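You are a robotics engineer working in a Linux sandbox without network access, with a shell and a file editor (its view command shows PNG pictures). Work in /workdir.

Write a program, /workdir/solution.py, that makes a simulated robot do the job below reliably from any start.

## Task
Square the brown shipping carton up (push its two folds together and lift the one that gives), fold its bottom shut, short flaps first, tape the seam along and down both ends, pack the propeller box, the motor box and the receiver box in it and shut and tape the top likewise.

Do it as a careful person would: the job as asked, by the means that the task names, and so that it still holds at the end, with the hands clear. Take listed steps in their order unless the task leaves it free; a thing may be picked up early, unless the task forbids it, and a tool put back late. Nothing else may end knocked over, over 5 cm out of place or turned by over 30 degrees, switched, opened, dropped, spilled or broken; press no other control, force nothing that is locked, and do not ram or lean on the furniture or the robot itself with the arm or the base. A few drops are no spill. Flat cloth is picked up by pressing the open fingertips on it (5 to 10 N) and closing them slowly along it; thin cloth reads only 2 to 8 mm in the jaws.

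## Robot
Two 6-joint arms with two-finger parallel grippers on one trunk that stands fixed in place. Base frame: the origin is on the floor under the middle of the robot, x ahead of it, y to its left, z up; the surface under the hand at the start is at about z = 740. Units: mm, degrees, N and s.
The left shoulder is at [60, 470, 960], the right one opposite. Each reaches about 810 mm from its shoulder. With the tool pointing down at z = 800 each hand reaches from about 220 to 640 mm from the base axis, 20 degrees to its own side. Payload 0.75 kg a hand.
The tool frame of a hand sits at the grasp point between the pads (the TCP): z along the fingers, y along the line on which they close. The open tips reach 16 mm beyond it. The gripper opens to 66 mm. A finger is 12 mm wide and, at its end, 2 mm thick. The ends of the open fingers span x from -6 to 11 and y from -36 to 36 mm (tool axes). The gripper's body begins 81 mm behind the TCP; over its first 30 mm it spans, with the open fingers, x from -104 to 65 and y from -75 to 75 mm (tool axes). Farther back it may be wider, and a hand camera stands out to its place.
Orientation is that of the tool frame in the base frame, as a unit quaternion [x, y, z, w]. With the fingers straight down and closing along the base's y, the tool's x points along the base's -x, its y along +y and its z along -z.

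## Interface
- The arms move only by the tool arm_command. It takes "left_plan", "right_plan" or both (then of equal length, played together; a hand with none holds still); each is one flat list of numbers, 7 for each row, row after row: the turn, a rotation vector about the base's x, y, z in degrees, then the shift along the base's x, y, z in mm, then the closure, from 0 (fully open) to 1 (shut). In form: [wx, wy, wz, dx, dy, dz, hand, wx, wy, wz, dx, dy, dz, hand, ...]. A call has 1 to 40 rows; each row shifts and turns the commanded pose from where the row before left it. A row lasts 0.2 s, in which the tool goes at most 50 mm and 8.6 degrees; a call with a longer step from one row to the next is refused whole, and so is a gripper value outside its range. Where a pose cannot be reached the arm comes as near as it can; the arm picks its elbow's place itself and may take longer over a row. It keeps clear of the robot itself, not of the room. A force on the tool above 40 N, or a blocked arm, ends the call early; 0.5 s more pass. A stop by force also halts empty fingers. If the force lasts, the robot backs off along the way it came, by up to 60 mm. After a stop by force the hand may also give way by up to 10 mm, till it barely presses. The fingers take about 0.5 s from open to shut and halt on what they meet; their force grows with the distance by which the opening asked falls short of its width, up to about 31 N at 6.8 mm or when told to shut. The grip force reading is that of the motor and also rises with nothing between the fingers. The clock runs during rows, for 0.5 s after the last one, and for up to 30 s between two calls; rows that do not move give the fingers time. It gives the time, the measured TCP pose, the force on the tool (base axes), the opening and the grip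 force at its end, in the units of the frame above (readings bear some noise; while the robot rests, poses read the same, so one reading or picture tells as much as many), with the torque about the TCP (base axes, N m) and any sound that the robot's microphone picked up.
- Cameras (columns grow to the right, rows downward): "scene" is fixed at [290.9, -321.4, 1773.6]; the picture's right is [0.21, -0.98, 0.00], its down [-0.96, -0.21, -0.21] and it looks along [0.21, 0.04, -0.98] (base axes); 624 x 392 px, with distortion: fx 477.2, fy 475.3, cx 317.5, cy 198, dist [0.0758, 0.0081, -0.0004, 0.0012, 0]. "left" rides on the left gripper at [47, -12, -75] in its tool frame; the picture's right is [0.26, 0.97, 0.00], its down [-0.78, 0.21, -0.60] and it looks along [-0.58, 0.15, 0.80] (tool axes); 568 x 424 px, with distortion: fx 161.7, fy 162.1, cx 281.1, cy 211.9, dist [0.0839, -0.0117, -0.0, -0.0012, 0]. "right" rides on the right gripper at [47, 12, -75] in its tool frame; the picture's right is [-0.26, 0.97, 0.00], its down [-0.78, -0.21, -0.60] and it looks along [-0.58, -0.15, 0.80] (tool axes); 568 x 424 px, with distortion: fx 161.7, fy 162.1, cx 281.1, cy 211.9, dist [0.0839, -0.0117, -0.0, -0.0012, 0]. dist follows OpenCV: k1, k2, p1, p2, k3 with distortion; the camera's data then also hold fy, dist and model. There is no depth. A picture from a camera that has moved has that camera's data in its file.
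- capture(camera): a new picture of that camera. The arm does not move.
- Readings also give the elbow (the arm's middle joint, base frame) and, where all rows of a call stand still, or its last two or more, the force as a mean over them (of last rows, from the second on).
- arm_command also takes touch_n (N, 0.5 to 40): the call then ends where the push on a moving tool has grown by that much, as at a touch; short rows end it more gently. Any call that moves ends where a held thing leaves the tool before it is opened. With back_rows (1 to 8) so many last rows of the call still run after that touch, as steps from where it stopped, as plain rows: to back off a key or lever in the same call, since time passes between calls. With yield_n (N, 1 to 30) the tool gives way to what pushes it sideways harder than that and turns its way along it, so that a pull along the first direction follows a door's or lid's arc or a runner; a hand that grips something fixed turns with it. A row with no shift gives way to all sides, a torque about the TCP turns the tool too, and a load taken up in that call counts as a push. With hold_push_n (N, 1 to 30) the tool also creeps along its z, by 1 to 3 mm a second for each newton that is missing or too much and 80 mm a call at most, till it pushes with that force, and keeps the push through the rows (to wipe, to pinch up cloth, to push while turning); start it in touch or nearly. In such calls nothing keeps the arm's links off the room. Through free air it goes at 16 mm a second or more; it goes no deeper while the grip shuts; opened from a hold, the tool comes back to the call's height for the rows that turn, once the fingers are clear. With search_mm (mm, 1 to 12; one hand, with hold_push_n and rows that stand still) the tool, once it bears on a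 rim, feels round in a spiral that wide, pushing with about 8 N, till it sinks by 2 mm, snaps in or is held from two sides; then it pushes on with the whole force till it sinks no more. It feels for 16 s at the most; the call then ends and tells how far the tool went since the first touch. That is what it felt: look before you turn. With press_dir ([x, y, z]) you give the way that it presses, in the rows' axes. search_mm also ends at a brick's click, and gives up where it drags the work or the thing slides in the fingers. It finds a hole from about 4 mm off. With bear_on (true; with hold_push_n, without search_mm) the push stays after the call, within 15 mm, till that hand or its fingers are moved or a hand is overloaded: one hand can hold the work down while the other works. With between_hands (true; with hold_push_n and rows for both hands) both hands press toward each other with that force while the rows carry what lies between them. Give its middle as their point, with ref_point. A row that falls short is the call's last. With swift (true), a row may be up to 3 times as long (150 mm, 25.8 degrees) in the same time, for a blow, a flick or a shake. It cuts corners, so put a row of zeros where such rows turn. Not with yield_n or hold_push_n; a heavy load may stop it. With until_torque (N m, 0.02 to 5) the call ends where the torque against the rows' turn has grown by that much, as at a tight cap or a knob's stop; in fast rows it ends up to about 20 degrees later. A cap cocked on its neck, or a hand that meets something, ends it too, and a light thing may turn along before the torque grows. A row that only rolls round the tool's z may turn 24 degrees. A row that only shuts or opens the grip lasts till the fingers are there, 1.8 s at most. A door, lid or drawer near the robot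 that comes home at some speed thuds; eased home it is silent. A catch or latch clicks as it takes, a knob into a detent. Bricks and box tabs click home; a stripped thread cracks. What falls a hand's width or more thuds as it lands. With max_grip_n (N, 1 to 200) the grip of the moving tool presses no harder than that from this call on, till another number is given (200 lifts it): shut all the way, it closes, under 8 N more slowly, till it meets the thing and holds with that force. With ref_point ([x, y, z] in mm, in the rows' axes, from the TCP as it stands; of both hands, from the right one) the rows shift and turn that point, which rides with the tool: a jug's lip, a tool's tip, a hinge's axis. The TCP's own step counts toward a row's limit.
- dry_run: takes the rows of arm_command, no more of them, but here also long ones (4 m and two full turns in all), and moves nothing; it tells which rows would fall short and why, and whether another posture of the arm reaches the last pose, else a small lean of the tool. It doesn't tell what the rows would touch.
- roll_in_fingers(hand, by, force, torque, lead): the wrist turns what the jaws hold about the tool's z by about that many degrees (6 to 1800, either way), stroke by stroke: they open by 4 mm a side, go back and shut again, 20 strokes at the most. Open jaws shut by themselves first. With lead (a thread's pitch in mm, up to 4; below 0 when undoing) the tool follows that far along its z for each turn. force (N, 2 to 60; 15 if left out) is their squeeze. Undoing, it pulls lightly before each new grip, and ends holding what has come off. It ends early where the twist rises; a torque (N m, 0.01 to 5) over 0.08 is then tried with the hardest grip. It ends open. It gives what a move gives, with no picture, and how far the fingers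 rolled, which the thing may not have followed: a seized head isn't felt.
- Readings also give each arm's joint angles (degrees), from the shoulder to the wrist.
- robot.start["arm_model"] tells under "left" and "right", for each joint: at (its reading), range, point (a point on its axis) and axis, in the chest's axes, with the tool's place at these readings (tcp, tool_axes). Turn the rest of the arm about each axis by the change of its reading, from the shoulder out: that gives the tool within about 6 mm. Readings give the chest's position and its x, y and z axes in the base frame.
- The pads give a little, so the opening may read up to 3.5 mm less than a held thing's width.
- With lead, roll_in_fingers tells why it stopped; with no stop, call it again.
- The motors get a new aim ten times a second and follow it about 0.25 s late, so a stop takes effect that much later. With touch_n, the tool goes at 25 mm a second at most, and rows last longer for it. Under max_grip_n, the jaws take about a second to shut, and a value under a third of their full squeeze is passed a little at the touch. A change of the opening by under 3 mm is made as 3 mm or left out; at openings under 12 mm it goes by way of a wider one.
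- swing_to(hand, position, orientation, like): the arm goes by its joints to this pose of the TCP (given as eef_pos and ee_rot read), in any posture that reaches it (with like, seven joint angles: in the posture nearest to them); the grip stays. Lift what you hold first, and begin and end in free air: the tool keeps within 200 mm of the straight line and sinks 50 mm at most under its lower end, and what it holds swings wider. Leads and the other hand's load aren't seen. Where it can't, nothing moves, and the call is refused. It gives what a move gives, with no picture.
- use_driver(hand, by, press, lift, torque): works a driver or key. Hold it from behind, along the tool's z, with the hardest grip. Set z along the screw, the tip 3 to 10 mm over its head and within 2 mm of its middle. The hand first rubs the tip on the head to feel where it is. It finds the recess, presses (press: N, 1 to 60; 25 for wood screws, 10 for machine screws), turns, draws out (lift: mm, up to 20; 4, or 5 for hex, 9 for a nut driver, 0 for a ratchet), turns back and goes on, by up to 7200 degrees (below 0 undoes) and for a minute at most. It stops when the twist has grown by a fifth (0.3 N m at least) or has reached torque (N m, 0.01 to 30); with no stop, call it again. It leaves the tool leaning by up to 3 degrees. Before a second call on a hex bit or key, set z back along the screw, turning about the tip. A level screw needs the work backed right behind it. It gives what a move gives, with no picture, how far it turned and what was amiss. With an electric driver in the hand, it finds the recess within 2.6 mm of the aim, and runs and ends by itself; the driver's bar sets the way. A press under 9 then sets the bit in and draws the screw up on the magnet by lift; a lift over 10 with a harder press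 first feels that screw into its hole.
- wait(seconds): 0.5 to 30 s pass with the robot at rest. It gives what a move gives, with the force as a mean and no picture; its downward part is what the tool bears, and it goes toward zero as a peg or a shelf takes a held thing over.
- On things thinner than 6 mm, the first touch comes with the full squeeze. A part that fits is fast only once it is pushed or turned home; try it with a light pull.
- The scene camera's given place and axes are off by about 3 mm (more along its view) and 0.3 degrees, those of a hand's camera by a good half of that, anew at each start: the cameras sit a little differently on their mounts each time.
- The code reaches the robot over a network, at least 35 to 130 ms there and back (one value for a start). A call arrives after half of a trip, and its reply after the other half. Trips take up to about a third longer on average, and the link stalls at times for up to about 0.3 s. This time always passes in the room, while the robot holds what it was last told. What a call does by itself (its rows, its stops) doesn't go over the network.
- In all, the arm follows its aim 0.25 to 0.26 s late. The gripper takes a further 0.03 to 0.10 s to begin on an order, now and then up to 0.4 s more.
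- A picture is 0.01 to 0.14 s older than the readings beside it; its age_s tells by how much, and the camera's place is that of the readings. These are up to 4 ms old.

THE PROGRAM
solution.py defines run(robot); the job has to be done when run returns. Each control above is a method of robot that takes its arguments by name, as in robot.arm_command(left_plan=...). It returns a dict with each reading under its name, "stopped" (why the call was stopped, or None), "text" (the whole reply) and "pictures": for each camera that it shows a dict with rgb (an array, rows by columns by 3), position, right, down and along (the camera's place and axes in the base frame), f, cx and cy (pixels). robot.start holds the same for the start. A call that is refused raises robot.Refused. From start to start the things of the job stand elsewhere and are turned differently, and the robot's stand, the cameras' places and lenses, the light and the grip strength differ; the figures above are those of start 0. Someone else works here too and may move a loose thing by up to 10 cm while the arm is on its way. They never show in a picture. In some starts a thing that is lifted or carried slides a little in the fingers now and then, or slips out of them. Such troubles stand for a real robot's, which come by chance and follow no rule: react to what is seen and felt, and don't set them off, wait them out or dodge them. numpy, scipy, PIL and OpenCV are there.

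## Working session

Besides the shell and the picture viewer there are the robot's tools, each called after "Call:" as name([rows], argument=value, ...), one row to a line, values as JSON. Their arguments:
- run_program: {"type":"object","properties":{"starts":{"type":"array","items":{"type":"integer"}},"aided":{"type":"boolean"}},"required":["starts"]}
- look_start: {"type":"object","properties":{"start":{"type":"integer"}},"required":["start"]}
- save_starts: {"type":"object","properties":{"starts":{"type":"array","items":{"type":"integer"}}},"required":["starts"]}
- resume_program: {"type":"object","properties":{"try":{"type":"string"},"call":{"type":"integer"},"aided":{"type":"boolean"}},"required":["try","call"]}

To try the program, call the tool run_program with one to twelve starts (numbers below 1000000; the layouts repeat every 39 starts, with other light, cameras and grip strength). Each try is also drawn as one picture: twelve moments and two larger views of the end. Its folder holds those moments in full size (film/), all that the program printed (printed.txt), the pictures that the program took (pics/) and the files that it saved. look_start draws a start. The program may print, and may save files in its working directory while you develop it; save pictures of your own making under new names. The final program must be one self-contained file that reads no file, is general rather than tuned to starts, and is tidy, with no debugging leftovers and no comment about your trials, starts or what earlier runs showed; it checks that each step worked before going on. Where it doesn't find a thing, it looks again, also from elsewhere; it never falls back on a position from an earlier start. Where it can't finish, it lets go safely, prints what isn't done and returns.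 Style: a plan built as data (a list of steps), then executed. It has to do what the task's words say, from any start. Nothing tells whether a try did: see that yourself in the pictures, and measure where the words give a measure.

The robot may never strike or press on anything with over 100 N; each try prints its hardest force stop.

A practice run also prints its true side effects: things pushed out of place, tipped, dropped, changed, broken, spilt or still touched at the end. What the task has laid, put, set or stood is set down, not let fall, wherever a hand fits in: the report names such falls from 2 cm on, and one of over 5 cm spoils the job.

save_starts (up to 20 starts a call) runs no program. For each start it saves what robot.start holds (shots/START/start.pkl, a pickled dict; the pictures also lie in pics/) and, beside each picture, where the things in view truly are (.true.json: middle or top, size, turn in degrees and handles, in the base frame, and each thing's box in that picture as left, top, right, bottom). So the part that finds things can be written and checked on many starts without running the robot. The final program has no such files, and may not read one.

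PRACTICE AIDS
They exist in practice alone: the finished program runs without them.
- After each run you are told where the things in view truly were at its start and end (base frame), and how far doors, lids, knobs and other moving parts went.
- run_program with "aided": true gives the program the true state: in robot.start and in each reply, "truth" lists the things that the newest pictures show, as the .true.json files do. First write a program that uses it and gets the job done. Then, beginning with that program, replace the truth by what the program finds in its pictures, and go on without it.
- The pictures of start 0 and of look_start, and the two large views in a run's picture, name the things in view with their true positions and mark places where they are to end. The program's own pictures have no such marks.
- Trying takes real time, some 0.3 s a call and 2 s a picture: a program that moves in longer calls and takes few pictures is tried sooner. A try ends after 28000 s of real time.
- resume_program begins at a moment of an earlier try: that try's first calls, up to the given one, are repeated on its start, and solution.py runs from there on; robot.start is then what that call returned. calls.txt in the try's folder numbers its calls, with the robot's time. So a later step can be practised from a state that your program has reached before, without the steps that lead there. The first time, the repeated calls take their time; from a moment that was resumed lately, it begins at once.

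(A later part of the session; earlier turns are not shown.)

Call:
run_program(starts=[226,233,217,234,235,236,237,238,239,240,241,242], aided=true)

```text
start 226: the program ran to its end; ended at 803 s after 465 calls; force stops 0; side effects: none; picture: runs/120_start226/film.png
truly, at the start (base frame, mm): propeller box middle [431.0, 207.0, 757.0], turned -108.0 degrees; brown shipping carton inside top [371.0, -48.0, 828.0], turned -87.0 degrees; motor box middle [327.0, 258.0, 760.0], turned 94.0 degrees; receiver box middle [642.0, 177.0, 755.0], turned 137.0 degrees; brown shipping carton back wall middle [424.0, -215.0, 752.0], turned to 178.0 degrees (shut 90.0, open 0.0); brown shipping carton back bottom flap middle [330.0, -220.0, 752.0], turned to 0.0 degrees (shut 90.0, open 0.0); brown shipping carton front bottom flap middle [322.0, -50.0, 742.0], turned to 0.0 degrees (shut 90.0, open 0.0); brown shipping carton left wall middle [414.0, -11.0, 749.0], turned to 2.0 degrees (shut 90.0, open 0.0); brown shipping carton left bottom flap middle [324.0, -15.0, 749.0], turned to 0.0 degrees (shut 90.0, open 0.0); brown shipping carton back top flap middle [518.0, -211.0, 752.0], turned to 0.0 degrees (shut 90.0, open 0.0); brown shipping carton front top flap middle [510.0, -41.0, 742.0], turned to 0.0 degrees (shut 90.0, open 0.0); brown shipping carton left top flap middle [504.0, -6.0, 749.0], turned to 0.0 degrees (shut 90.0, open 0.0); red tape gun middle [443.0, -466.0, 769.0], turned 22.0 degrees; leaflet middle [783.0, -198.0, 873.0], turned -93.0 degrees
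truly, at the end (base frame, mm): brown shipping carton middle [390.0, -21.0, 792.0], turned -20.0 degrees; red tape gun middle [447.0, -462.0, 769.0], turned 23.0 degrees; brown shipping carton back wall middle [337.0, -187.0, 792.0], turned to 92.3 degrees (shut 90.0, open 0.0); brown shipping carton back top flap middle [351.0, -146.0, 843.0], turned to 90.1 degrees (shut 90.0, open 0.0); brown shipping carton left top flap middle [290.0, -76.0, 836.0], turned to 94.7 degrees (shut 90.0, open 0.0); brown shipping carton right top flap middle [437.0, -132.0, 837.0], turned to 92.8 degrees (shut 90.0, open 0.0)
truly, parts that move: brown shipping carton back wall turns from 90 (shut) to 0 (open) degrees: 178 at the start, 45 to 178 on the way, 92.3 at the end; brown shipping carton back bottom flap turns from 90 (shut) to 0 (open) degrees: 0 at the start, -63.9 to 90.4 on the way, 90 at the end; brown shipping carton front bottom flap turns from 90 (shut) to 0 (open) degrees: 0 at the start, -7.4 to 90.3 on the way, 90 at the end; brown shipping carton left wall turns from 90 (shut) to 0 (open) degrees: 2 at the start, 2 to 135 on the way, 87.7 at the end; brown shipping carton left bottom flap turns from 90 (shut) to 0 (open) degrees: 0 at the start, -1.4 to 156.2 on the way, 89.8 at the end; brown shipping carton back top flap turns from 90 (shut) to 0 (open) degrees: 0 at the start, -64.8 to 90.4 on the way, 90.1 at the end; brown shipping carton front top flap turns from 90 (shut) to 0 (open) degrees: 0 at the start, -64.7 to 90.4 on the way, 90.4 at the end; brown shipping carton left top flap turns from 90 (shut) to 0 (open) degrees: 0 at the start, -1.3 to 161.4 on the way, 94.7 at the end

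start 233: the program ran to its end; ended at 939 s after 528 calls; force stops 0; side effects: none; picture: runs/120_start233/film.png
truly, at the start (base frame, mm): propeller box middle [473.0, -43.0, 757.0], turned 79.0 degrees; brown shipping carton inside top [449.0, -268.0, 828.0], turned -112.0 degrees; motor box middle [351.0, 70.0, 760.0], turned -85.0 degrees; receiver box middle [576.0, -28.0, 755.0], turned -62.0 degrees; brown shipping carton back bottom flap middle [340.0, -407.0, 752.0], turned to 0.0 degrees (shut 90.0, open 0.0); brown shipping carton back wall middle [427.0, -442.0, 752.0], turned to 178.0 degrees (shut 90.0, open 0.0); brown shipping carton right bottom flap middle [331.0, -441.0, 745.0], turned to -0.0 degrees (shut 90.0, open 0.0); brown shipping carton front bottom flap middle [404.0, -250.0, 742.0], turned to 0.0 degrees (shut 90.0, open 0.0); brown shipping carton left bottom flap middle [420.0, -218.0, 749.0], turned to 0.0 degrees (shut 90.0, open 0.0); brown shipping carton left wall middle [504.0, -252.0, 749.0], turned to 2.0 degrees (shut 90.0, open 0.0); brown shipping carton back top flap middle [514.0, -477.0, 752.0], turned to 0.0 degrees (shut 90.0, open 0.0); brown shipping carton front top flap middle [578.0, -320.0, 742.0], turned to 0.0 degrees (shut 90.0, open 0.0); brown shipping carton left top flap middle [587.0, -286.0, 749.0], turned to 0.0 degrees (shut 90.0, open 0.0)
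truly, at the end (base frame, mm): brown shipping carton middle [390.0, -30.0, 792.0], turned -21.0 degrees; brown shipping carton back wall middle [334.0, -195.0, 792.0], turned to 92.2 degrees (shut 90.0, open 0.0); brown shipping carton back top flap middle [349.0, -154.0, 843.0], turned to 90.1 degrees (shut 90.0, open 0.0); brown shipping carton right top flap middle [435.0, -142.0, 837.0], turned to 93.0 degrees (shut 90.0, open 0.0); brown shipping carton left top flap middle [288.0, -83.0, 834.0], turned to 96.3 degrees (shut 90.0, open 0.0); brown shipping carton front top flap middle [374.0, -71.0, 843.0], turned to 90.4 degrees (shut 90.0, open 0.0)
truly, parts that move: brown shipping carton back bottom flap turns from 90 (shut) to 0 (open) degrees: 0 at the start, -65.1 to 90.4 on the way, 90 at the end; brown shipping carton back wall turns from 90 (shut) to 0 (open) degrees: 178 at the start, 45 to 178 on the way, 92.2 at the end; brown shipping carton right bottom flap turns from 90 (shut) to 0 (open) degrees: -0 at the start, -0 to 160.7 on the way, 89.7 at the end; brown shipping carton front bottom flap turns from 90 (shut) to 0 (open) degrees: 0 at the start, -7 to 90.4 on the way, 90 at the end; brown shipping carton left bottom flap turns from 90 (shut) to 0 (open) degrees: 0 at the start, -1.9 to 158.4 on the way, 89.8 at the end; brown shipping carton left wall turns from 90 (shut) to 0 (open) degrees: 2 at the start, 2 to 135 on the way, 87.8 at the end; brown shipping carton back top flap turns from 90 (shut) to 0 (open) degrees: 0 at the start, -64.2 to 90.4 on the way, 90.1 at the end; brown shipping carton front top flap turns from 90 (shut) to 0 (open) degrees: 0 at the start, -65.9 to 90.4 on the way, 90.4 at the end

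start 217: the program ran to its end; ended at 933 s after 527 calls; force stops 0; side effects: none; picture: runs/120_start217/film.png
truly, at the start (base frame, mm): brown shipping carton middle [336.0, -79.0, 742.0], turned -102.0 degrees; propeller box middle [423.0, 168.0, 757.0], turned 67.0 degrees; brown shipping carton inside top [292.0, -70.0, 828.0], turned -102.0 degrees; motor box middle [226.0, 160.0, 760.0], turned -127.0 degrees; receiver box middle [558.0, 172.0, 755.0], turned -63.0 degrees; red tape gun middle [475.0, -531.0, 769.0], turned -15.0 degrees; brown shipping carton right top flap middle [383.0, -298.0, 745.0], turned to -0.0 degrees (shut 90.0, open 0.0); brown shipping carton back top flap middle [394.0, -264.0, 752.0], turned to 0.0 degrees (shut 90.0, open 0.0); brown shipping carton right wall middle [295.0, -280.0, 745.0], turned to 2.0 degrees (shut 90.0, open 0.0); brown shipping carton back wall middle [302.0, -245.0, 752.0], turned to 178.0 degrees (shut 90.0, open 0.0); brown shipping carton left wall middle [343.0, -45.0, 749.0], turned to 2.0 degrees (shut 90.0, open 0.0); brown shipping carton left bottom flap middle [255.0, -27.0, 749.0], turned to 0.0 degrees (shut 90.0, open 0.0); brown shipping carton left top flap middle [431.0, -63.0, 749.0], turned to 0.0 degrees (shut 90.0, open 0.0); brown shipping carton back bottom flap middle [210.0, -227.0, 752.0], turned to 0.0 degrees (shut 90.0, open 0.0); brown shipping carton front bottom flap middle [244.0, -60.0, 742.0], turned to 0.0 degrees (shut 90.0, open 0.0); brown shipping carton front top flap middle [428.0, -98.0, 742.0], turned to 0.0 degrees (shut 90.0, open 0.0)
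truly, at the end (base frame, mm): brown shipping carton middle [397.0, -24.0, 792.0], turned -19.0 degrees; brown shipping carton back wall middle [346.0, -190.0, 792.0], turned to 92.3 degrees (shut 90.0, open 0.0); brown shipping carton back top flap middle [360.0, -150.0, 843.0], turned to 90.1 degrees (shut 90.0, open 0.0); red tape gun middle [486.0, -526.0, 769.0], turned -13.0 degrees; brown shipping carton left top flap middle [297.0, -80.0, 836.0], turned to 94.2 degrees (shut 90.0, open 0.0); brown shipping carton right top flap middle [445.0, -135.0, 837.0], turned to 93.3 degrees (shut 90.0, open 0.0)
truly, parts that move: brown shipping carton right top flap turns from 90 (shut) to 0 (open) degrees: -0 at the start, -0 to 158.6 on the way, 93.3 at the end; brown shipping carton back top flap turns from 90 (shut) to 0 (open) degrees: 0 at the start, -63.1 to 90.4 on the way, 90.1 at the end; brown shipping carton right wall turns from 90 (shut) to 0 (open) degrees: 2 at the start, 2 to 135 on the way, 87.7 at the end; brown shipping carton back wall turns from 90 (shut) to 0 (open) degrees: 178 at the start, 45 to 178 on the way, 92.3 at the end; brown shipping carton left wall turns from 90 (shut) to 0 (open) degrees: 2 at the start, 2 to 135 on the way, 87.7 at the end; brown shipping carton left bottom flap turns from 90 (shut) to 0 (open) degrees: 0 at the start, -1.8 to 158.6 on the way, 89.8 at the end; brown shipping carton left top flap turns from 90 (shut) to 0 (open) degrees: 0 at the start, -1.1 to 160.5 on the way, 94.2 at the end; brown shipping carton back bottom flap turns from 90 (shut) to 0 (open) degrees: 0 at the start, -64.2 to 90.4 on the way, 90 at the end

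start 234: the program ran to its end; ended at 1017 s after 571 calls; force stops 0; side effects: none; picture: runs/120_start234/film.png
truly, at the start (base frame, mm): brown shipping carton middle [500.0, -244.0, 742.0], turned -83.0 degrees; propeller box middle [535.0, 101.0, 757.0], turned -159.0 degrees; brown shipping carton inside top [455.0, -250.0, 828.0], turned -83.0 degrees; motor box middle [435.0, -39.0, 760.0], turned 26.0 degrees; receiver box middle [573.0, -38.0, 755.0], turned 43.0 degrees; brown shipping carton back bottom flap middle [428.0, -425.0, 752.0], turned to 0.0 degrees (shut 90.0, open 0.0); brown shipping carton back wall middle [521.0, -413.0, 752.0], turned to 178.0 degrees (shut 90.0, open 0.0); brown shipping carton front bottom flap middle [407.0, -256.0, 742.0], turned to 0.0 degrees (shut 90.0, open 0.0); brown shipping carton left bottom flap middle [406.0, -221.0, 749.0], turned to 0.0 degrees (shut 90.0, open 0.0); brown shipping carton left wall middle [495.0, -210.0, 749.0], turned to 2.0 degrees (shut 90.0, open 0.0); brown shipping carton back top flap middle [614.0, -401.0, 752.0], turned to 0.0 degrees (shut 90.0, open 0.0); brown shipping carton front top flap middle [593.0, -232.0, 742.0], turned to 0.0 degrees (shut 90.0, open 0.0); brown shipping carton left top flap middle [584.0, -198.0, 749.0], turned to 0.0 degrees (shut 90.0, open 0.0); red tape gun middle [533.0, -710.0, 769.0], turned 19.0 degrees; leaflet middle [790.0, -362.0, 873.0], turned -90.0 degrees
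truly, at the end (base frame, mm): brown shipping carton middle [429.0, -23.0, 792.0], turned -17.0 degrees; brown shipping carton back wall middle [386.0, -192.0, 792.0], turned to 92.3 degrees (shut 90.0, open 0.0); brown shipping carton back top flap middle [398.0, -150.0, 843.0], turned to 90.1 degrees (shut 90.0, open 0.0); brown shipping carton left top flap middle [332.0, -84.0, 836.0], turned to 94.3 degrees (shut 90.0, open 0.0); brown shipping carton right top flap middle [483.0, -131.0, 837.0], turned to 92.9 degrees (shut 90.0, open 0.0)
truly, parts that move: brown shipping carton back bottom flap turns from 90 (shut) to 0 (open) degrees: 0 at the start, -55.8 to 90.4 on the way, 90 at the end; brown shipping carton back wall turns from 90 (shut) to 0 (open) degrees: 178 at the start, 45 to 178 on the way, 92.3 at the end; brown shipping carton front bottom flap turns from 90 (shut) to 0 (open) degrees: 0 at the start, -6.2 to 90.3 on the way, 90 at the end; brown shipping carton left bottom flap turns from 90 (shut) to 0 (open) degrees: 0 at the start, -1.4 to 158.4 on the way, 89.8 at the end; brown shipping carton left wall turns from 90 (shut) to 0 (open) degrees: 2 at the start, 2 to 135 on the way, 87.7 at the end; brown shipping carton back top flap turns from 90 (shut) to 0 (open) degrees: 0 at the start, -63.4 to 90.4 on the way, 90.1 at the end; brown shipping carton front top flap turns from 90 (shut) to 0 (open) degrees: 0 at the start, -64 to 90.4 on the way, 90.4 at the end; brown shipping carton left top flap turns from 90 (shut) to 0 (open) degrees: 0 at the start, -1.2 to 160.4 on the way, 94.3 at the end

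start 235: the program ran to its end; ended at 842 s after 494 calls; force stops 0; side effects: none; picture: runs/120_start235/film.png
truly, at the start (base frame, mm): brown shipping carton middle [374.0, -168.0, 742.0], turned -101.0 degrees; propeller box middle [562.0, 2.0, 757.0], turned 134.0 degrees; brown shipping carton inside top [330.0, -160.0, 828.0], turned -101.0 degrees; motor box middle [302.0, 178.0, 760.0], turned 98.0 degrees; receiver box middle [421.0, 115.0, 755.0], turned -75.0 degrees; brown shipping carton left wall middle [380.0, -133.0, 749.0], turned to 2.0 degrees (shut 90.0, open 0.0); brown shipping carton front top flap middle [466.0, -185.0, 742.0], turned to 0.0 degrees (shut 90.0, open 0.0); brown shipping carton back wall middle [343.0, -335.0, 752.0], turned to 178.0 degrees (shut 90.0, open 0.0); brown shipping carton left top flap middle [469.0, -150.0, 749.0], turned to 0.0 degrees (shut 90.0, open 0.0); brown shipping carton back top flap middle [435.0, -352.0, 752.0], turned to 0.0 degrees (shut 90.0, open 0.0); brown shipping carton front bottom flap middle [282.0, -151.0, 742.0], turned to 0.0 degrees (shut 90.0, open 0.0); brown shipping carton left bottom flap middle [292.0, -117.0, 749.0], turned to 0.0 degrees (shut 90.0, open 0.0); brown shipping carton back bottom flap middle [250.0, -318.0, 752.0], turned to 0.0 degrees (shut 90.0, open 0.0); leaflet middle [768.0, -207.0, 873.0], turned -92.0 degrees; red tape gun middle [469.0, -577.0, 769.0], turned -13.0 degrees
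truly, at the end (base frame, mm): brown shipping carton middle [384.0, -23.0, 792.0], turned -19.0 degrees; brown shipping carton back wall middle [334.0, -189.0, 792.0], turned to 92.2 degrees (shut 90.0, open 0.0); brown shipping carton back top flap middle [348.0, -148.0, 843.0], turned to 90.2 degrees (shut 90.0, open 0.0); red tape gun middle [468.0, -563.0, 769.0], turned 3.0 degrees; brown shipping carton left top flap middle [285.0, -79.0, 835.0], turned to 95.7 degrees (shut 90.0, open 0.0); brown shipping carton right top flap middle [433.0, -133.0, 837.0], turned to 92.7 degrees (shut 90.0, open 0.0)
truly, parts that move: brown shipping carton left wall turns from 90 (shut) to 0 (open) degrees: 2 at the start, 2 to 135 on the way, 87.8 at the end; brown shipping carton front top flap turns from 90 (shut) to 0 (open) degrees: 0 at the start, -64.8 to 90.4 on the way, 90.4 at the end; brown shipping carton back wall turns from 90 (shut) to 0 (open) degrees: 178 at the start, 45 to 178 on the way, 92.2 at the end; brown shipping carton left top flap turns from 90 (shut) to 0 (open) degrees: 0 at the start, -1.4 to 163 on the way, 95.7 at the end; brown shipping carton back top flap turns from 90 (shut) to 0 (open) degrees: 0 at the start, -62.6 to 90.4 on the way, 90.2 at the end; brown shipping carton front bottom flap turns from 90 (shut) to 0 (open) degrees: 0 at the start, -7.1 to 90.4 on the way, 90 at the end; brown shipping carton left bottom flap turns from 90 (shut) to 0 (open) degrees: 0 at the start, -1.3 to 158.5 on the way, 89.8 at the end; brown shipping carton back bottom flap turns from 90 (shut) to 0 (open) degrees: 0 at the start, -63.5 to 90.4 on the way, 90 at the end

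start 236: the program ran to its end; ended at 830 s after 483 calls; force stops 0; side effects: none; picture: runs/120_start236/film.png
truly, at the start (base frame, mm): brown shipping carton middle [258.0, -121.0, 742.0], turned -90.0 degrees; propeller box middle [397.0, 203.0, 757.0], turned -120.0 degrees; brown shipping carton inside top [214.0, -121.0, 828.0], turned -90.0 degrees; motor box middle [384.0, 37.0, 760.0], turned -34.0 degrees; receiver box middle [506.0, 179.0, 755.0], turned 78.0 degrees; brown shipping carton left top flap middle [348.0, -87.0, 749.0], turned to 0.0 degrees (shut 90.0, open 0.0); brown shipping carton left wall middle [258.0, -86.0, 749.0], turned to 2.0 degrees (shut 90.0, open 0.0); brown shipping carton front top flap middle [352.0, -122.0, 742.0], turned to 0.0 degrees (shut 90.0, open 0.0); brown shipping carton back top flap middle [351.0, -292.0, 752.0], turned to 0.0 degrees (shut 90.0, open 0.0); brown shipping carton back wall middle [257.0, -291.0, 752.0], turned to 178.0 degrees (shut 90.0, open 0.0); brown shipping carton left bottom flap middle [168.0, -86.0, 749.0], turned to 0.0 degrees (shut 90.0, open 0.0); brown shipping carton front bottom flap middle [164.0, -121.0, 742.0], turned to 0.0 degrees (shut 90.0, open 0.0); brown shipping carton back bottom flap middle [164.0, -291.0, 752.0], turned to 0.0 degrees (shut 90.0, open 0.0)
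truly, at the end (base frame, mm): brown shipping carton middle [393.0, -20.0, 792.0], turned -20.0 degrees; red tape gun middle [452.0, -588.0, 769.0], turned 11.0 degrees; brown shipping carton back wall middle [340.0, -186.0, 792.0], turned to 92.3 degrees (shut 90.0, open 0.0)
truly, parts that move: brown shipping carton left top flap turns from 90 (shut) to 0 (open) degrees: 0 at the start, -1.3 to 161.6 on the way, 94.8 at the end; brown shipping carton left wall turns from 90 (shut) to 0 (open) degrees: 2 at the start, 2 to 135 on the way, 87.7 at the end; brown shipping carton front top flap turns from 90 (shut) to 0 (open) degrees: 0 at the start, -64 to 90.4 on the way, 90.4 at the end; brown shipping carton back top flap turns from 90 (shut) to 0 (open) degrees: 0 at the start, -63 to 90.4 on the way, 90.1 at the end; brown shipping carton back wall turns from 90 (shut) to 0 (open) degrees: 178 at the start, 45 to 178 on the way, 92.3 at the end; brown shipping carton left bottom flap turns from 90 (shut) to 0 (open) degrees: 0 at the start, -1.4 to 157.1 on the way, 89.8 at the end; brown shipping carton front bottom flap turns from 90 (shut) to 0 (open) degrees: 0 at the start, -5.9 to 90.3 on the way, 90 at the end; brown shipping carton back bottom flap turns from 90 (shut) to 0 (open) degrees: 0 at the start, -64 to 90.4 on the way, 90 at the end

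start 237: the program ran to its end; ended at 809 s after 471 calls; force stops 0; side effects: none; picture: runs/120_start237/film.png
truly, at the start (base frame, mm): propeller box middle [366.0, 231.0, 757.0], turned 173.0 degrees; brown shipping carton inside top [390.0, -105.0, 828.0], turned -90.0 degrees; motor box middle [383.0, 107.0, 760.0], turned 136.0 degrees; receiver box middle [547.0, 195.0, 755.0], turned 80.0 degrees; brown shipping carton front bottom flap middle [341.0, -105.0, 742.0], turned to 0.0 degrees (shut 90.0, open 0.0); brown shipping carton left bottom flap middle [345.0, -70.0, 749.0], turned to 0.0 degrees (shut 90.0, open 0.0); brown shipping carton back bottom flap middle [341.0, -275.0, 752.0], turned to 0.0 degrees (shut 90.0, open 0.0); brown shipping carton left wall middle [435.0, -70.0, 749.0], turned to 2.0 degrees (shut 90.0, open 0.0); brown shipping carton back wall middle [435.0, -275.0, 752.0], turned to 178.0 degrees (shut 90.0, open 0.0); brown shipping carton left top flap middle [525.0, -70.0, 749.0], turned to 0.0 degrees (shut 90.0, open 0.0); brown shipping carton front top flap middle [529.0, -105.0, 742.0], turned to 0.0 degrees (shut 90.0, open 0.0); brown shipping carton back top flap middle [529.0, -275.0, 752.0], turned to 0.0 degrees (shut 90.0, open 0.0)
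truly, at the end (base frame, mm): brown shipping carton middle [387.0, -20.0, 792.0], turned -19.0 degrees; brown shipping carton back wall middle [337.0, -186.0, 792.0], turned to 92.2 degrees (shut 90.0, open 0.0); brown shipping carton back top flap middle [351.0, -145.0, 843.0], turned to 90.2 degrees (shut 90.0, open 0.0); red tape gun middle [461.0, -542.0, 769.0], turned 11.0 degrees; brown shipping carton right top flap middle [436.0, -130.0, 837.0], turned to 93.2 degrees (shut 90.0, open 0.0); brown shipping carton left top flap middle [288.0, -75.0, 835.0], turned to 95.3 degrees (shut 90.0, open 0.0)
truly, parts that move: brown shipping carton front bottom flap turns from 90 (shut) to 0 (open) degrees: 0 at the start, -7.9 to 90.4 on the way, 90 at the end; brown shipping carton left bottom flap turns from 90 (shut) to 0 (open) degrees: 0 at the start, -1.4 to 158.8 on the way, 89.8 at the end; brown shipping carton back bottom flap turns from 90 (shut) to 0 (open) degrees: 0 at the start, -62.4 to 90.4 on the way, 90 at the end; brown shipping carton left wall turns from 90 (shut) to 0 (open) degrees: 2 at the start, 2 to 135 on the way, 87.8 at the end; brown shipping carton back wall turns from 90 (shut) to 0 (open) degrees: 178 at the start, 45 to 178 on the way, 92.2 at the end; brown shipping carton left top flap turns from 90 (shut) to 0 (open) degrees: 0 at the start, -1.3 to 162.3 on the way, 95.3 at the end; brown shipping carton front top flap turns from 90 (shut) to 0 (open) degrees: 0 at the start, -64.8 to 90.4 on the way, 90.4 at the end; brown shipping carton back top flap turns from 90 (shut) to 0 (open) degrees: 0 at the start, -62.3 to 90.4 on the way, 90.2 at the end

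start 238: the program ran to its end; ended at 877 s after 483 calls; force stops 0; side effects: none; picture: runs/120_start238/film.png
truly, at the start (base frame, mm): brown shipping carton middle [359.0, -122.0, 742.0], turned -87.0 degrees; propeller box middle [415.0, 124.0, 757.0], turned -74.0 degrees; brown shipping carton inside top [314.0, -124.0, 828.0], turned -87.0 degrees; motor box middle [606.0, 73.0, 760.0], turned 113.0 degrees; receiver box middle [527.0, 243.0, 755.0], turned 96.0 degrees; brown shipping carton back wall middle [366.0, -291.0, 752.0], turned to 178.0 degrees (shut 90.0, open 0.0); brown shipping carton back bottom flap middle [272.0, -296.0, 752.0], turned to 0.0 degrees (shut 90.0, open 0.0); brown shipping carton back top flap middle [460.0, -287.0, 752.0], turned to 0.0 degrees (shut 90.0, open 0.0); brown shipping carton left wall middle [357.0, -87.0, 749.0], turned to 2.0 degrees (shut 90.0, open 0.0); brown shipping carton front bottom flap middle [265.0, -126.0, 742.0], turned to 0.0 degrees (shut 90.0, open 0.0); brown shipping carton left bottom flap middle [267.0, -91.0, 749.0], turned to 0.0 degrees (shut 90.0, open 0.0); brown shipping carton front top flap middle [452.0, -118.0, 742.0], turned to 0.0 degrees (shut 90.0, open 0.0); brown shipping carton left top flap middle [447.0, -83.0, 749.0], turned to 0.0 degrees (shut 90.0, open 0.0)
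truly, at the end (base frame, mm): brown shipping carton middle [393.0, -23.0, 792.0], turned -20.0 degrees; brown shipping carton back wall middle [340.0, -188.0, 792.0], turned to 92.2 degrees (shut 90.0, open 0.0); brown shipping carton back top flap middle [354.0, -148.0, 843.0], turned to 90.1 degrees (shut 90.0, open 0.0); brown shipping carton right top flap middle [440.0, -134.0, 837.0], turned to 93.1 degrees (shut 90.0, open 0.0); brown shipping carton left top flap middle [293.0, -77.0, 835.0], turned to 96.0 degrees (shut 90.0, open 0.0)
truly, parts that move: brown shipping carton back wall turns from 90 (shut) to 0 (open) degrees: 178 at the start, 45 to 178 on the way, 92.2 at the end; brown shipping carton back bottom flap turns from 90 (shut) to 0 (open) degrees: 0 at the start, -63.1 to 90.4 on the way, 90 at the end; brown shipping carton back top flap turns from 90 (shut) to 0 (open) degrees: 0 at the start, -63 to 90.4 on the way, 90.1 at the end; brown shipping carton left wall turns from 90 (shut) to 0 (open) degrees: 2 at the start, 2 to 135 on the way, 87.8 at the end; brown shipping carton front bottom flap turns from 90 (shut) to 0 (open) degrees: 0 at the start, -6.7 to 90.4 on the way, 90 at the end; brown shipping carton left bottom flap turns from 90 (shut) to 0 (open) degrees: 0 at the start, -0.7 to 158.8 on the way, 89.8 at the end; brown shipping carton front top flap turns from 90 (shut) to 0 (open) degrees: 0 at the start, -64.3 to 90.4 on the way, 90.4 at the end; brown shipping carton left top flap turns from 90 (shut) to 0 (open) degrees: 0 at the start, -1.1 to 163.2 on the way, 96 at the end

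start 239: the program ran to its end; ended at 1200 s after 612 calls; force stops 0; side effects: none; picture: runs/120_start239/film.png
truly, at the start (base frame, mm): brown shipping carton middle [362.0, -232.0, 742.0], turned -94.0 degrees; propeller box middle [382.0, 4.0, 757.0], turned -169.0 degrees; brown shipping carton inside top [317.0, -228.0, 828.0], turned -94.0 degrees; motor box middle [323.0, 141.0, 760.0], turned 172.0 degrees; receiver box middle [560.0, 62.0, 755.0], turned -45.0 degrees; brown shipping carton left wall middle [364.0, -197.0, 749.0], turned to 2.0 degrees (shut 90.0, open 0.0); brown shipping carton left top flap middle [454.0, -203.0, 749.0], turned to 0.0 degrees (shut 90.0, open 0.0); brown shipping carton front top flap middle [455.0, -238.0, 742.0], turned to 0.0 degrees (shut 90.0, open 0.0); brown shipping carton left bottom flap middle [275.0, -190.0, 749.0], turned to 0.0 degrees (shut 90.0, open 0.0); brown shipping carton front bottom flap middle [268.0, -225.0, 742.0], turned to 0.0 degrees (shut 90.0, open 0.0); brown shipping carton back wall middle [350.0, -401.0, 752.0], turned to 178.0 degrees (shut 90.0, open 0.0); brown shipping carton back top flap middle [444.0, -408.0, 752.0], turned to 0.0 degrees (shut 90.0, open 0.0); leaflet middle [635.0, -267.0, 873.0], turned -91.0 degrees; brown shipping carton back bottom flap middle [256.0, -395.0, 752.0], turned to 0.0 degrees (shut 90.0, open 0.0); brown shipping carton right wall middle [348.0, -436.0, 745.0], turned to 2.0 degrees (shut 90.0, open 0.0); brown shipping carton right top flap middle [437.0, -442.0, 745.0], turned to -0.0 degrees (shut 90.0, open 0.0)
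truly, at the end (base frame, mm): brown shipping carton middle [394.0, -28.0, 792.0], turned -20.0 degrees; red tape gun middle [424.0, -650.0, 769.0], turned -2.0 degrees; brown shipping carton back wall middle [340.0, -193.0, 792.0], turned to 92.2 degrees (shut 90.0, open 0.0); brown shipping carton back top flap middle [355.0, -153.0, 843.0], turned to 90.2 degrees (shut 90.0, open 0.0)
truly, parts that move: brown shipping carton left wall turns from 90 (shut) to 0 (open) degrees: 2 at the start, 2 to 135 on the way, 87.8 at the end; brown shipping carton left top flap turns from 90 (shut) to 0 (open) degrees: 0 at the start, -1.3 to 163.7 on the way, 96.1 at the end; brown shipping carton front top flap turns from 90 (shut) to 0 (open) degrees: 0 at the start, -63.7 to 90.4 on the way, 90.4 at the end; brown shipping carton left bottom flap turns from 90 (shut) to 0 (open) degrees: 0 at the start, -1.3 to 158.8 on the way, 89.8 at the end; brown shipping carton front bottom flap turns from 90 (shut) to 0 (open) degrees: 0 at the start, -8 to 90.5 on the way, 90 at the end; brown shipping carton back wall turns from 90 (shut) to 0 (open) degrees: 178 at the start, 45 to 178 on the way, 92.2 at the end; brown shipping carton back top flap turns from 90 (shut) to 0 (open) degrees: 0 at the start, -63.2 to 90.4 on the way, 90.2 at the end; brown shipping carton back bottom flap turns from 90 (shut) to 0 (open) degrees: 0 at the start, -63.1 to 90.5 on the way, 90 at the end

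start 240: the program ran to its end; ended at 835 s after 471 calls; force stops 0; side effects: none; picture: runs/120_start240/film.png
truly, at the start (base frame, mm): propeller box middle [485.0, 119.0, 757.0], turned 67.0 degrees; brown shipping carton inside top [456.0, -125.0, 828.0], turned -123.0 degrees; motor box middle [343.0, 237.0, 760.0], turned 54.0 degrees; receiver box middle [508.0, 263.0, 755.0], turned -89.0 degrees; brown shipping carton back bottom flap middle [322.0, -240.0, 752.0], turned to 0.0 degrees (shut 90.0, open 0.0); brown shipping carton front bottom flap middle [415.0, -98.0, 742.0], turned to 0.0 degrees (shut 90.0, open 0.0); brown shipping carton back wall middle [400.0, -292.0, 752.0], turned to 178.0 degrees (shut 90.0, open 0.0); brown shipping carton left bottom flap middle [438.0, -71.0, 749.0], turned to 0.0 degrees (shut 90.0, open 0.0); brown shipping carton left wall middle [513.0, -120.0, 749.0], turned to 2.0 degrees (shut 90.0, open 0.0); brown shipping carton back top flap middle [479.0, -343.0, 752.0], turned to 0.0 degrees (shut 90.0, open 0.0); brown shipping carton front top flap middle [572.0, -201.0, 742.0], turned to 0.0 degrees (shut 90.0, open 0.0); brown shipping carton left top flap middle [588.0, -169.0, 749.0], turned to 0.0 degrees (shut 90.0, open 0.0); red tape gun middle [502.0, -554.0, 769.0], turned 27.0 degrees
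truly, at the end (base frame, mm): brown shipping carton middle [393.0, -27.0, 792.0], turned -20.0 degrees; brown shipping carton back wall middle [339.0, -192.0, 792.0], turned to 92.2 degrees (shut 90.0, open 0.0); brown shipping carton back top flap middle [354.0, -152.0, 843.0], turned to 90.1 degrees (shut 90.0, open 0.0); red tape gun middle [503.0, -551.0, 769.0], turned 28.0 degrees; brown shipping carton right top flap middle [440.0, -138.0, 837.0], turned to 92.9 degrees (shut 90.0, open 0.0); brown shipping carton left top flap middle [293.0, -81.0, 834.0], turned to 96.8 degrees (shut 90.0, open 0.0)
truly, parts that move: brown shipping carton back bottom flap turns from 90 (shut) to 0 (open) degrees: 0 at the start, -62.6 to 90.4 on the way, 90 at the end; brown shipping carton front bottom flap turns from 90 (shut) to 0 (open) degrees: 0 at the start, -7 to 90.4 on the way, 90 at the end; brown shipping carton back wall turns from 90 (shut) to 0 (open) degrees: 178 at the start, 45 to 178 on the way, 92.2 at the end; brown shipping carton left bottom flap turns from 90 (shut) to 0 (open) degrees: 0 at the start, -1.4 to 158.5 on the way, 89.8 at the end; brown shipping carton left wall turns from 90 (shut) to 0 (open) degrees: 2 at the start, 2 to 135 on the way, 87.8 at the end; brown shipping carton back top flap turns from 90 (shut) to 0 (open) degrees: 0 at the start, -64.5 to 90.4 on the way, 90.1 at the end; brown shipping carton front top flap turns from 90 (shut) to 0 (open) degrees: 0 at the start, -64.5 to 90.4 on the way, 90.4 at the end; brown shipping carton left top flap turns from 90 (shut) to 0 (open) degrees: 0 at the start, -1 to 164.8 on the way, 96.8 at the end

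start 241: the program ran to its end; ended at 902 s after 508 calls; force stops 0; side effects: none; picture: runs/120_start241/film.png
truly, at the start (base frame, mm): brown shipping carton middle [358.0, -87.0, 742.0], turned -90.0 degrees; propeller box middle [438.0, 136.0, 757.0], turned -81.0 degrees; brown shipping carton inside top [313.0, -88.0, 828.0], turned -90.0 degrees; motor box middle [307.0, 244.0, 760.0], turned -111.0 degrees; receiver box middle [588.0, 163.0, 755.0], turned 159.0 degrees; brown shipping carton left bottom flap middle [268.0, -53.0, 749.0], turned to 0.0 degrees (shut 90.0, open 0.0); brown shipping carton front bottom flap middle [264.0, -88.0, 742.0], turned to 0.0 degrees (shut 90.0, open 0.0); brown shipping carton left wall middle [358.0, -52.0, 749.0], turned to 2.0 degrees (shut 90.0, open 0.0); brown shipping carton back bottom flap middle [265.0, -258.0, 752.0], turned to 0.0 degrees (shut 90.0, open 0.0); brown shipping carton left top flap middle [447.0, -51.0, 749.0], turned to 0.0 degrees (shut 90.0, open 0.0); brown shipping carton front top flap middle [452.0, -86.0, 742.0], turned to 0.0 degrees (shut 90.0, open 0.0); brown shipping carton back wall middle [359.0, -257.0, 752.0], turned to 178.0 degrees (shut 90.0, open 0.0); brown shipping carton back top flap middle [453.0, -256.0, 752.0], turned to 0.0 degrees (shut 90.0, open 0.0)
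truly, at the end (base frame, mm): brown shipping carton middle [393.0, -21.0, 792.0], turned -20.0 degrees; red tape gun middle [452.0, -520.0, 769.0], turned -10.0 degrees; brown shipping carton back wall middle [341.0, -187.0, 792.0], turned to 92.3 degrees (shut 90.0, open 0.0)
truly, parts that move: brown shipping carton left bottom flap turns from 90 (shut) to 0 (open) degrees: 0 at the start, 0 to 158.7 on the way, 89.8 at the end; brown shipping carton front bottom flap turns from 90 (shut) to 0 (open) degrees: 0 at the start, -7.7 to 90.4 on the way, 90 at the end; brown shipping carton left wall turns from 90 (shut) to 0 (open) degrees: 2 at the start, 2 to 135 on the way, 87.7 at the end; brown shipping carton back bottom flap turns from 90 (shut) to 0 (open) degrees: 0 at the start, -61.2 to 90.4 on the way, 90 at the end; brown shipping carton left top flap turns from 90 (shut) to 0 (open) degrees: 0 at the start, -1.3 to 160.6 on the way, 94.3 at the end; brown shipping carton front top flap turns from 90 (shut) to 0 (open) degrees: 0 at the start, -63.1 to 90.4 on the way, 90.4 at the end; brown shipping carton back wall turns from 90 (shut) to 0 (open) degrees: 178 at the start, 45 to 178 on the way, 92.3 at the end; brown shipping carton back top flap turns from 90 (shut) to 0 (open) degrees: 0 at the start, -62.6 to 90.5 on the way, 90.1 at the end

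start 242: the program ran to its end; ended at 822 s after 473 calls; force stops 0; side effects: none; picture: runs/120_start242/film.png
truly, at the start (base frame, mm): brown shipping carton middle [373.0, -100.0, 742.0], turned -83.0 degrees; propeller box middle [433.0, 250.0, 757.0], turned 83.0 degrees; brown shipping carton inside top [328.0, -105.0, 828.0], turned -83.0 degrees; motor box middle [303.0, 112.0, 760.0], turned -103.0 degrees; receiver box middle [563.0, 161.0, 755.0], turned 32.0 degrees; brown shipping carton left wall middle [368.0, -65.0, 749.0], turned to 2.0 degrees (shut 90.0, open 0.0); brown shipping carton left bottom flap middle [279.0, -76.0, 749.0], turned to 0.0 degrees (shut 90.0, open 0.0); brown shipping carton front bottom flap middle [280.0, -111.0, 742.0], turned to 0.0 degrees (shut 90.0, open 0.0); brown shipping carton left top flap middle [458.0, -54.0, 749.0], turned to 0.0 degrees (shut 90.0, open 0.0); brown shipping carton front top flap middle [466.0, -88.0, 742.0], turned to 0.0 degrees (shut 90.0, open 0.0); brown shipping carton back wall middle [394.0, -268.0, 752.0], turned to 178.0 degrees (shut 90.0, open 0.0); brown shipping carton back bottom flap middle [300.0, -280.0, 752.0], turned to 0.0 degrees (shut 90.0, open 0.0); brown shipping carton back top flap middle [487.0, -257.0, 752.0], turned to 0.0 degrees (shut 90.0, open 0.0)
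truly, at the end (base frame, mm): brown shipping carton middle [394.0, -17.0, 792.0], turned -19.0 degrees; red tape gun middle [440.0, -469.0, 769.0], turned 10.0 degrees; brown shipping carton back wall middle [343.0, -183.0, 792.0], turned to 92.2 degrees (shut 90.0, open 0.0); brown shipping carton back top flap middle [357.0, -142.0, 843.0], turned to 90.2 degrees (shut 90.0, open 0.0); brown shipping carton left top flap middle [295.0, -73.0, 836.0], turned to 94.2 degrees (shut 90.0, open 0.0); brown shipping carton right top flap middle [443.0, -127.0, 837.0], turned to 93.1 degrees (shut 90.0, open 0.0)
truly, parts that move: brown shipping carton left wall turns from 90 (shut) to 0 (open) degrees: 2 at the start, 2 to 135 on the way, 87.8 at the end; brown shipping carton left bottom flap turns from 90 (shut) to 0 (open) degrees: 0 at the start, -1.6 to 157.3 on the way, 89.8 at the end; brown shipping carton front bottom flap turns from 90 (shut) to 0 (open) degrees: 0 at the start, -7.3 to 90.4 on the way, 90 at the end; brown shipping carton left top flap turns from 90 (shut) to 0 (open) degrees: 0 at the start, -1.3 to 160.5 on the way, 94.2 at the end; brown shipping carton front top flap turns from 90 (shut) to 0 (open) degrees: 0 at the start, -63.9 to 90.4 on the way, 90.4 at the end; brown shipping carton back wall turns from 90 (shut) to 0 (open) degrees: 178 at the start, 45 to 178 on the way, 92.2 at the end; brown shipping carton back bottom flap turns from 90 (shut) to 0 (open) degrees: 0 at the start, -63 to 90.4 on the way, 90 at the end; brown shipping carton back top flap turns from 90 (shut) to 0 (open) degrees: 0 at the start, -63.8 to 90.4 on the way, 90.2 at the end
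```

```bash
cd /workdir && dev/S 120 | cut -c1-200; for s in 226 233 217 234 235 236 237 238 239 240 241 242; do echo -n "== $s "; awk '/== close_up/{f=1} f&&/short /{printf "%s ", $2} f&&/BOX/{printf "[%s %s %s]", $2,$3,$4} /== slide/&&f{exit}' runs/120_start$s/log.txt; echo; done
```

```text
== 120_start217: ALL DONE [525 933s  [1.0, 1.0, 1.0 [1.0, 1.0, 1.0  1.05 1.0; 1.03 1.0; 0.41 1.0;
== 120_start226: ALL DONE [463 802s  [1.0, 1.0, 1.0 [1.0, 1.0, 1.0  1.07 1.0; 0.96 1.0; 0.0 1.0;
== 120_start233: ALL DONE [526 939s  [1.0, 1.0, 1.0 [1.0, 1.0, 1.0  0.86 0.99; 0.77 1.0; 0.36 1.0;
     set the boxes aside: the fingers missed the motor box
== 120_start234: ALL DONE [569 1017s  [1.0, 1.0, 1.0 [1.0, 1.0, 1.0  0.96 1.0; 0.89 1.0; 0.0 1.0;
     shut and tape the top: stopped in row 9 (right hand): the held thing left the tool; the commanded pose is now the measured one
== 120_start235: ALL DONE [492 842s  [1.0, 1.0, 1.0 [0.99, 1.0, 1.0  0.96 0.96; 1.01 1.0; 0.02 1.0;
== 120_start236: ALL DONE [482 830s  [1.0, 1.0, 1.0 [1.0, 1.0, 1.0  1.07 1.0; 1.0 1.0; 0.56 1.0;
== 120_start237: ALL DONE [469 809s  [1.0, 1.0, 1.0 [1.0, 1.0, 1.0  0.87 0.99; 0.54 1.0; 0.0 1.0;
== 120_start238: ALL DONE [481 876s  [1.0, 1.0, 1.0 [1.0, 1.0, 1.0  1.03 1.0; 0.94 1.0; 0.0 1.0;
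== 120_start239: ALL DONE [611 1200s  [1.0, 1.0, 1.0 [1.0, 1.0, 1.0  0.19 0.03; 0.0 0.0; 0.97 1.0; 0.47 0.61;
     shut and tape the bottom: it did not work
== 120_start240: ALL DONE [469 834s  [1.0, 1.0, 1.0 [1.0, 1.0, 1.0  0.87 0.91; 0.84 1.0; 0.0 1.0;
== 120_start241: ALL DONE [507 902s  [0.75, 1.0, 1.0 [0.83, 0.8, 1.0  0.86 0.81; 1.05 1.0; 0.85 1.0;
== 120_start242: ALL DONE [471 822s  [0.95, 1.0, 1.0 [0.99, 1.0, 1.0  0.9 0.84; 0.94 1.0; 0.0 1.0;
== 226 2.3 0.5 [prop 23.4 -1][moto -27.1 -12]
== 233 7.5 4.2 2.5 -0.4 [prop 26.9 1][moto -24.4 -12]
== 217 1.6 1.1 [prop 24.9 2][moto -27.4 -13]
== 234 3.8 1.6 0.5 [prop 26.9 -0][moto -23.0 -15]
== 235 3.6 2.5 -0.2 [prop 28.3 -3][moto -22.1 -13]
== 236 0.4 [prop 23.9 -0][moto -26.4 -12]
== 237 2.7 1.6 -0.2 [prop 27.3 -2][moto -22.2 -14]
== 238 4.1 1.8 0.5 [prop 25.8 -2][moto -24.3 -9]
== 239 6.4 5.0 1.2 [prop 24.2 -6][moto -25.1 -13]
== 240 3.0 1.0 [prop 26.5 3][moto -24.2 -14]
== 241 4.2 1.9 1.4 [prop 26.3 -4][moto -25.3 -17]
== 242 4.1 2.5 -0.3 [prop 25.4 -1][moto -24.1 -11]
```

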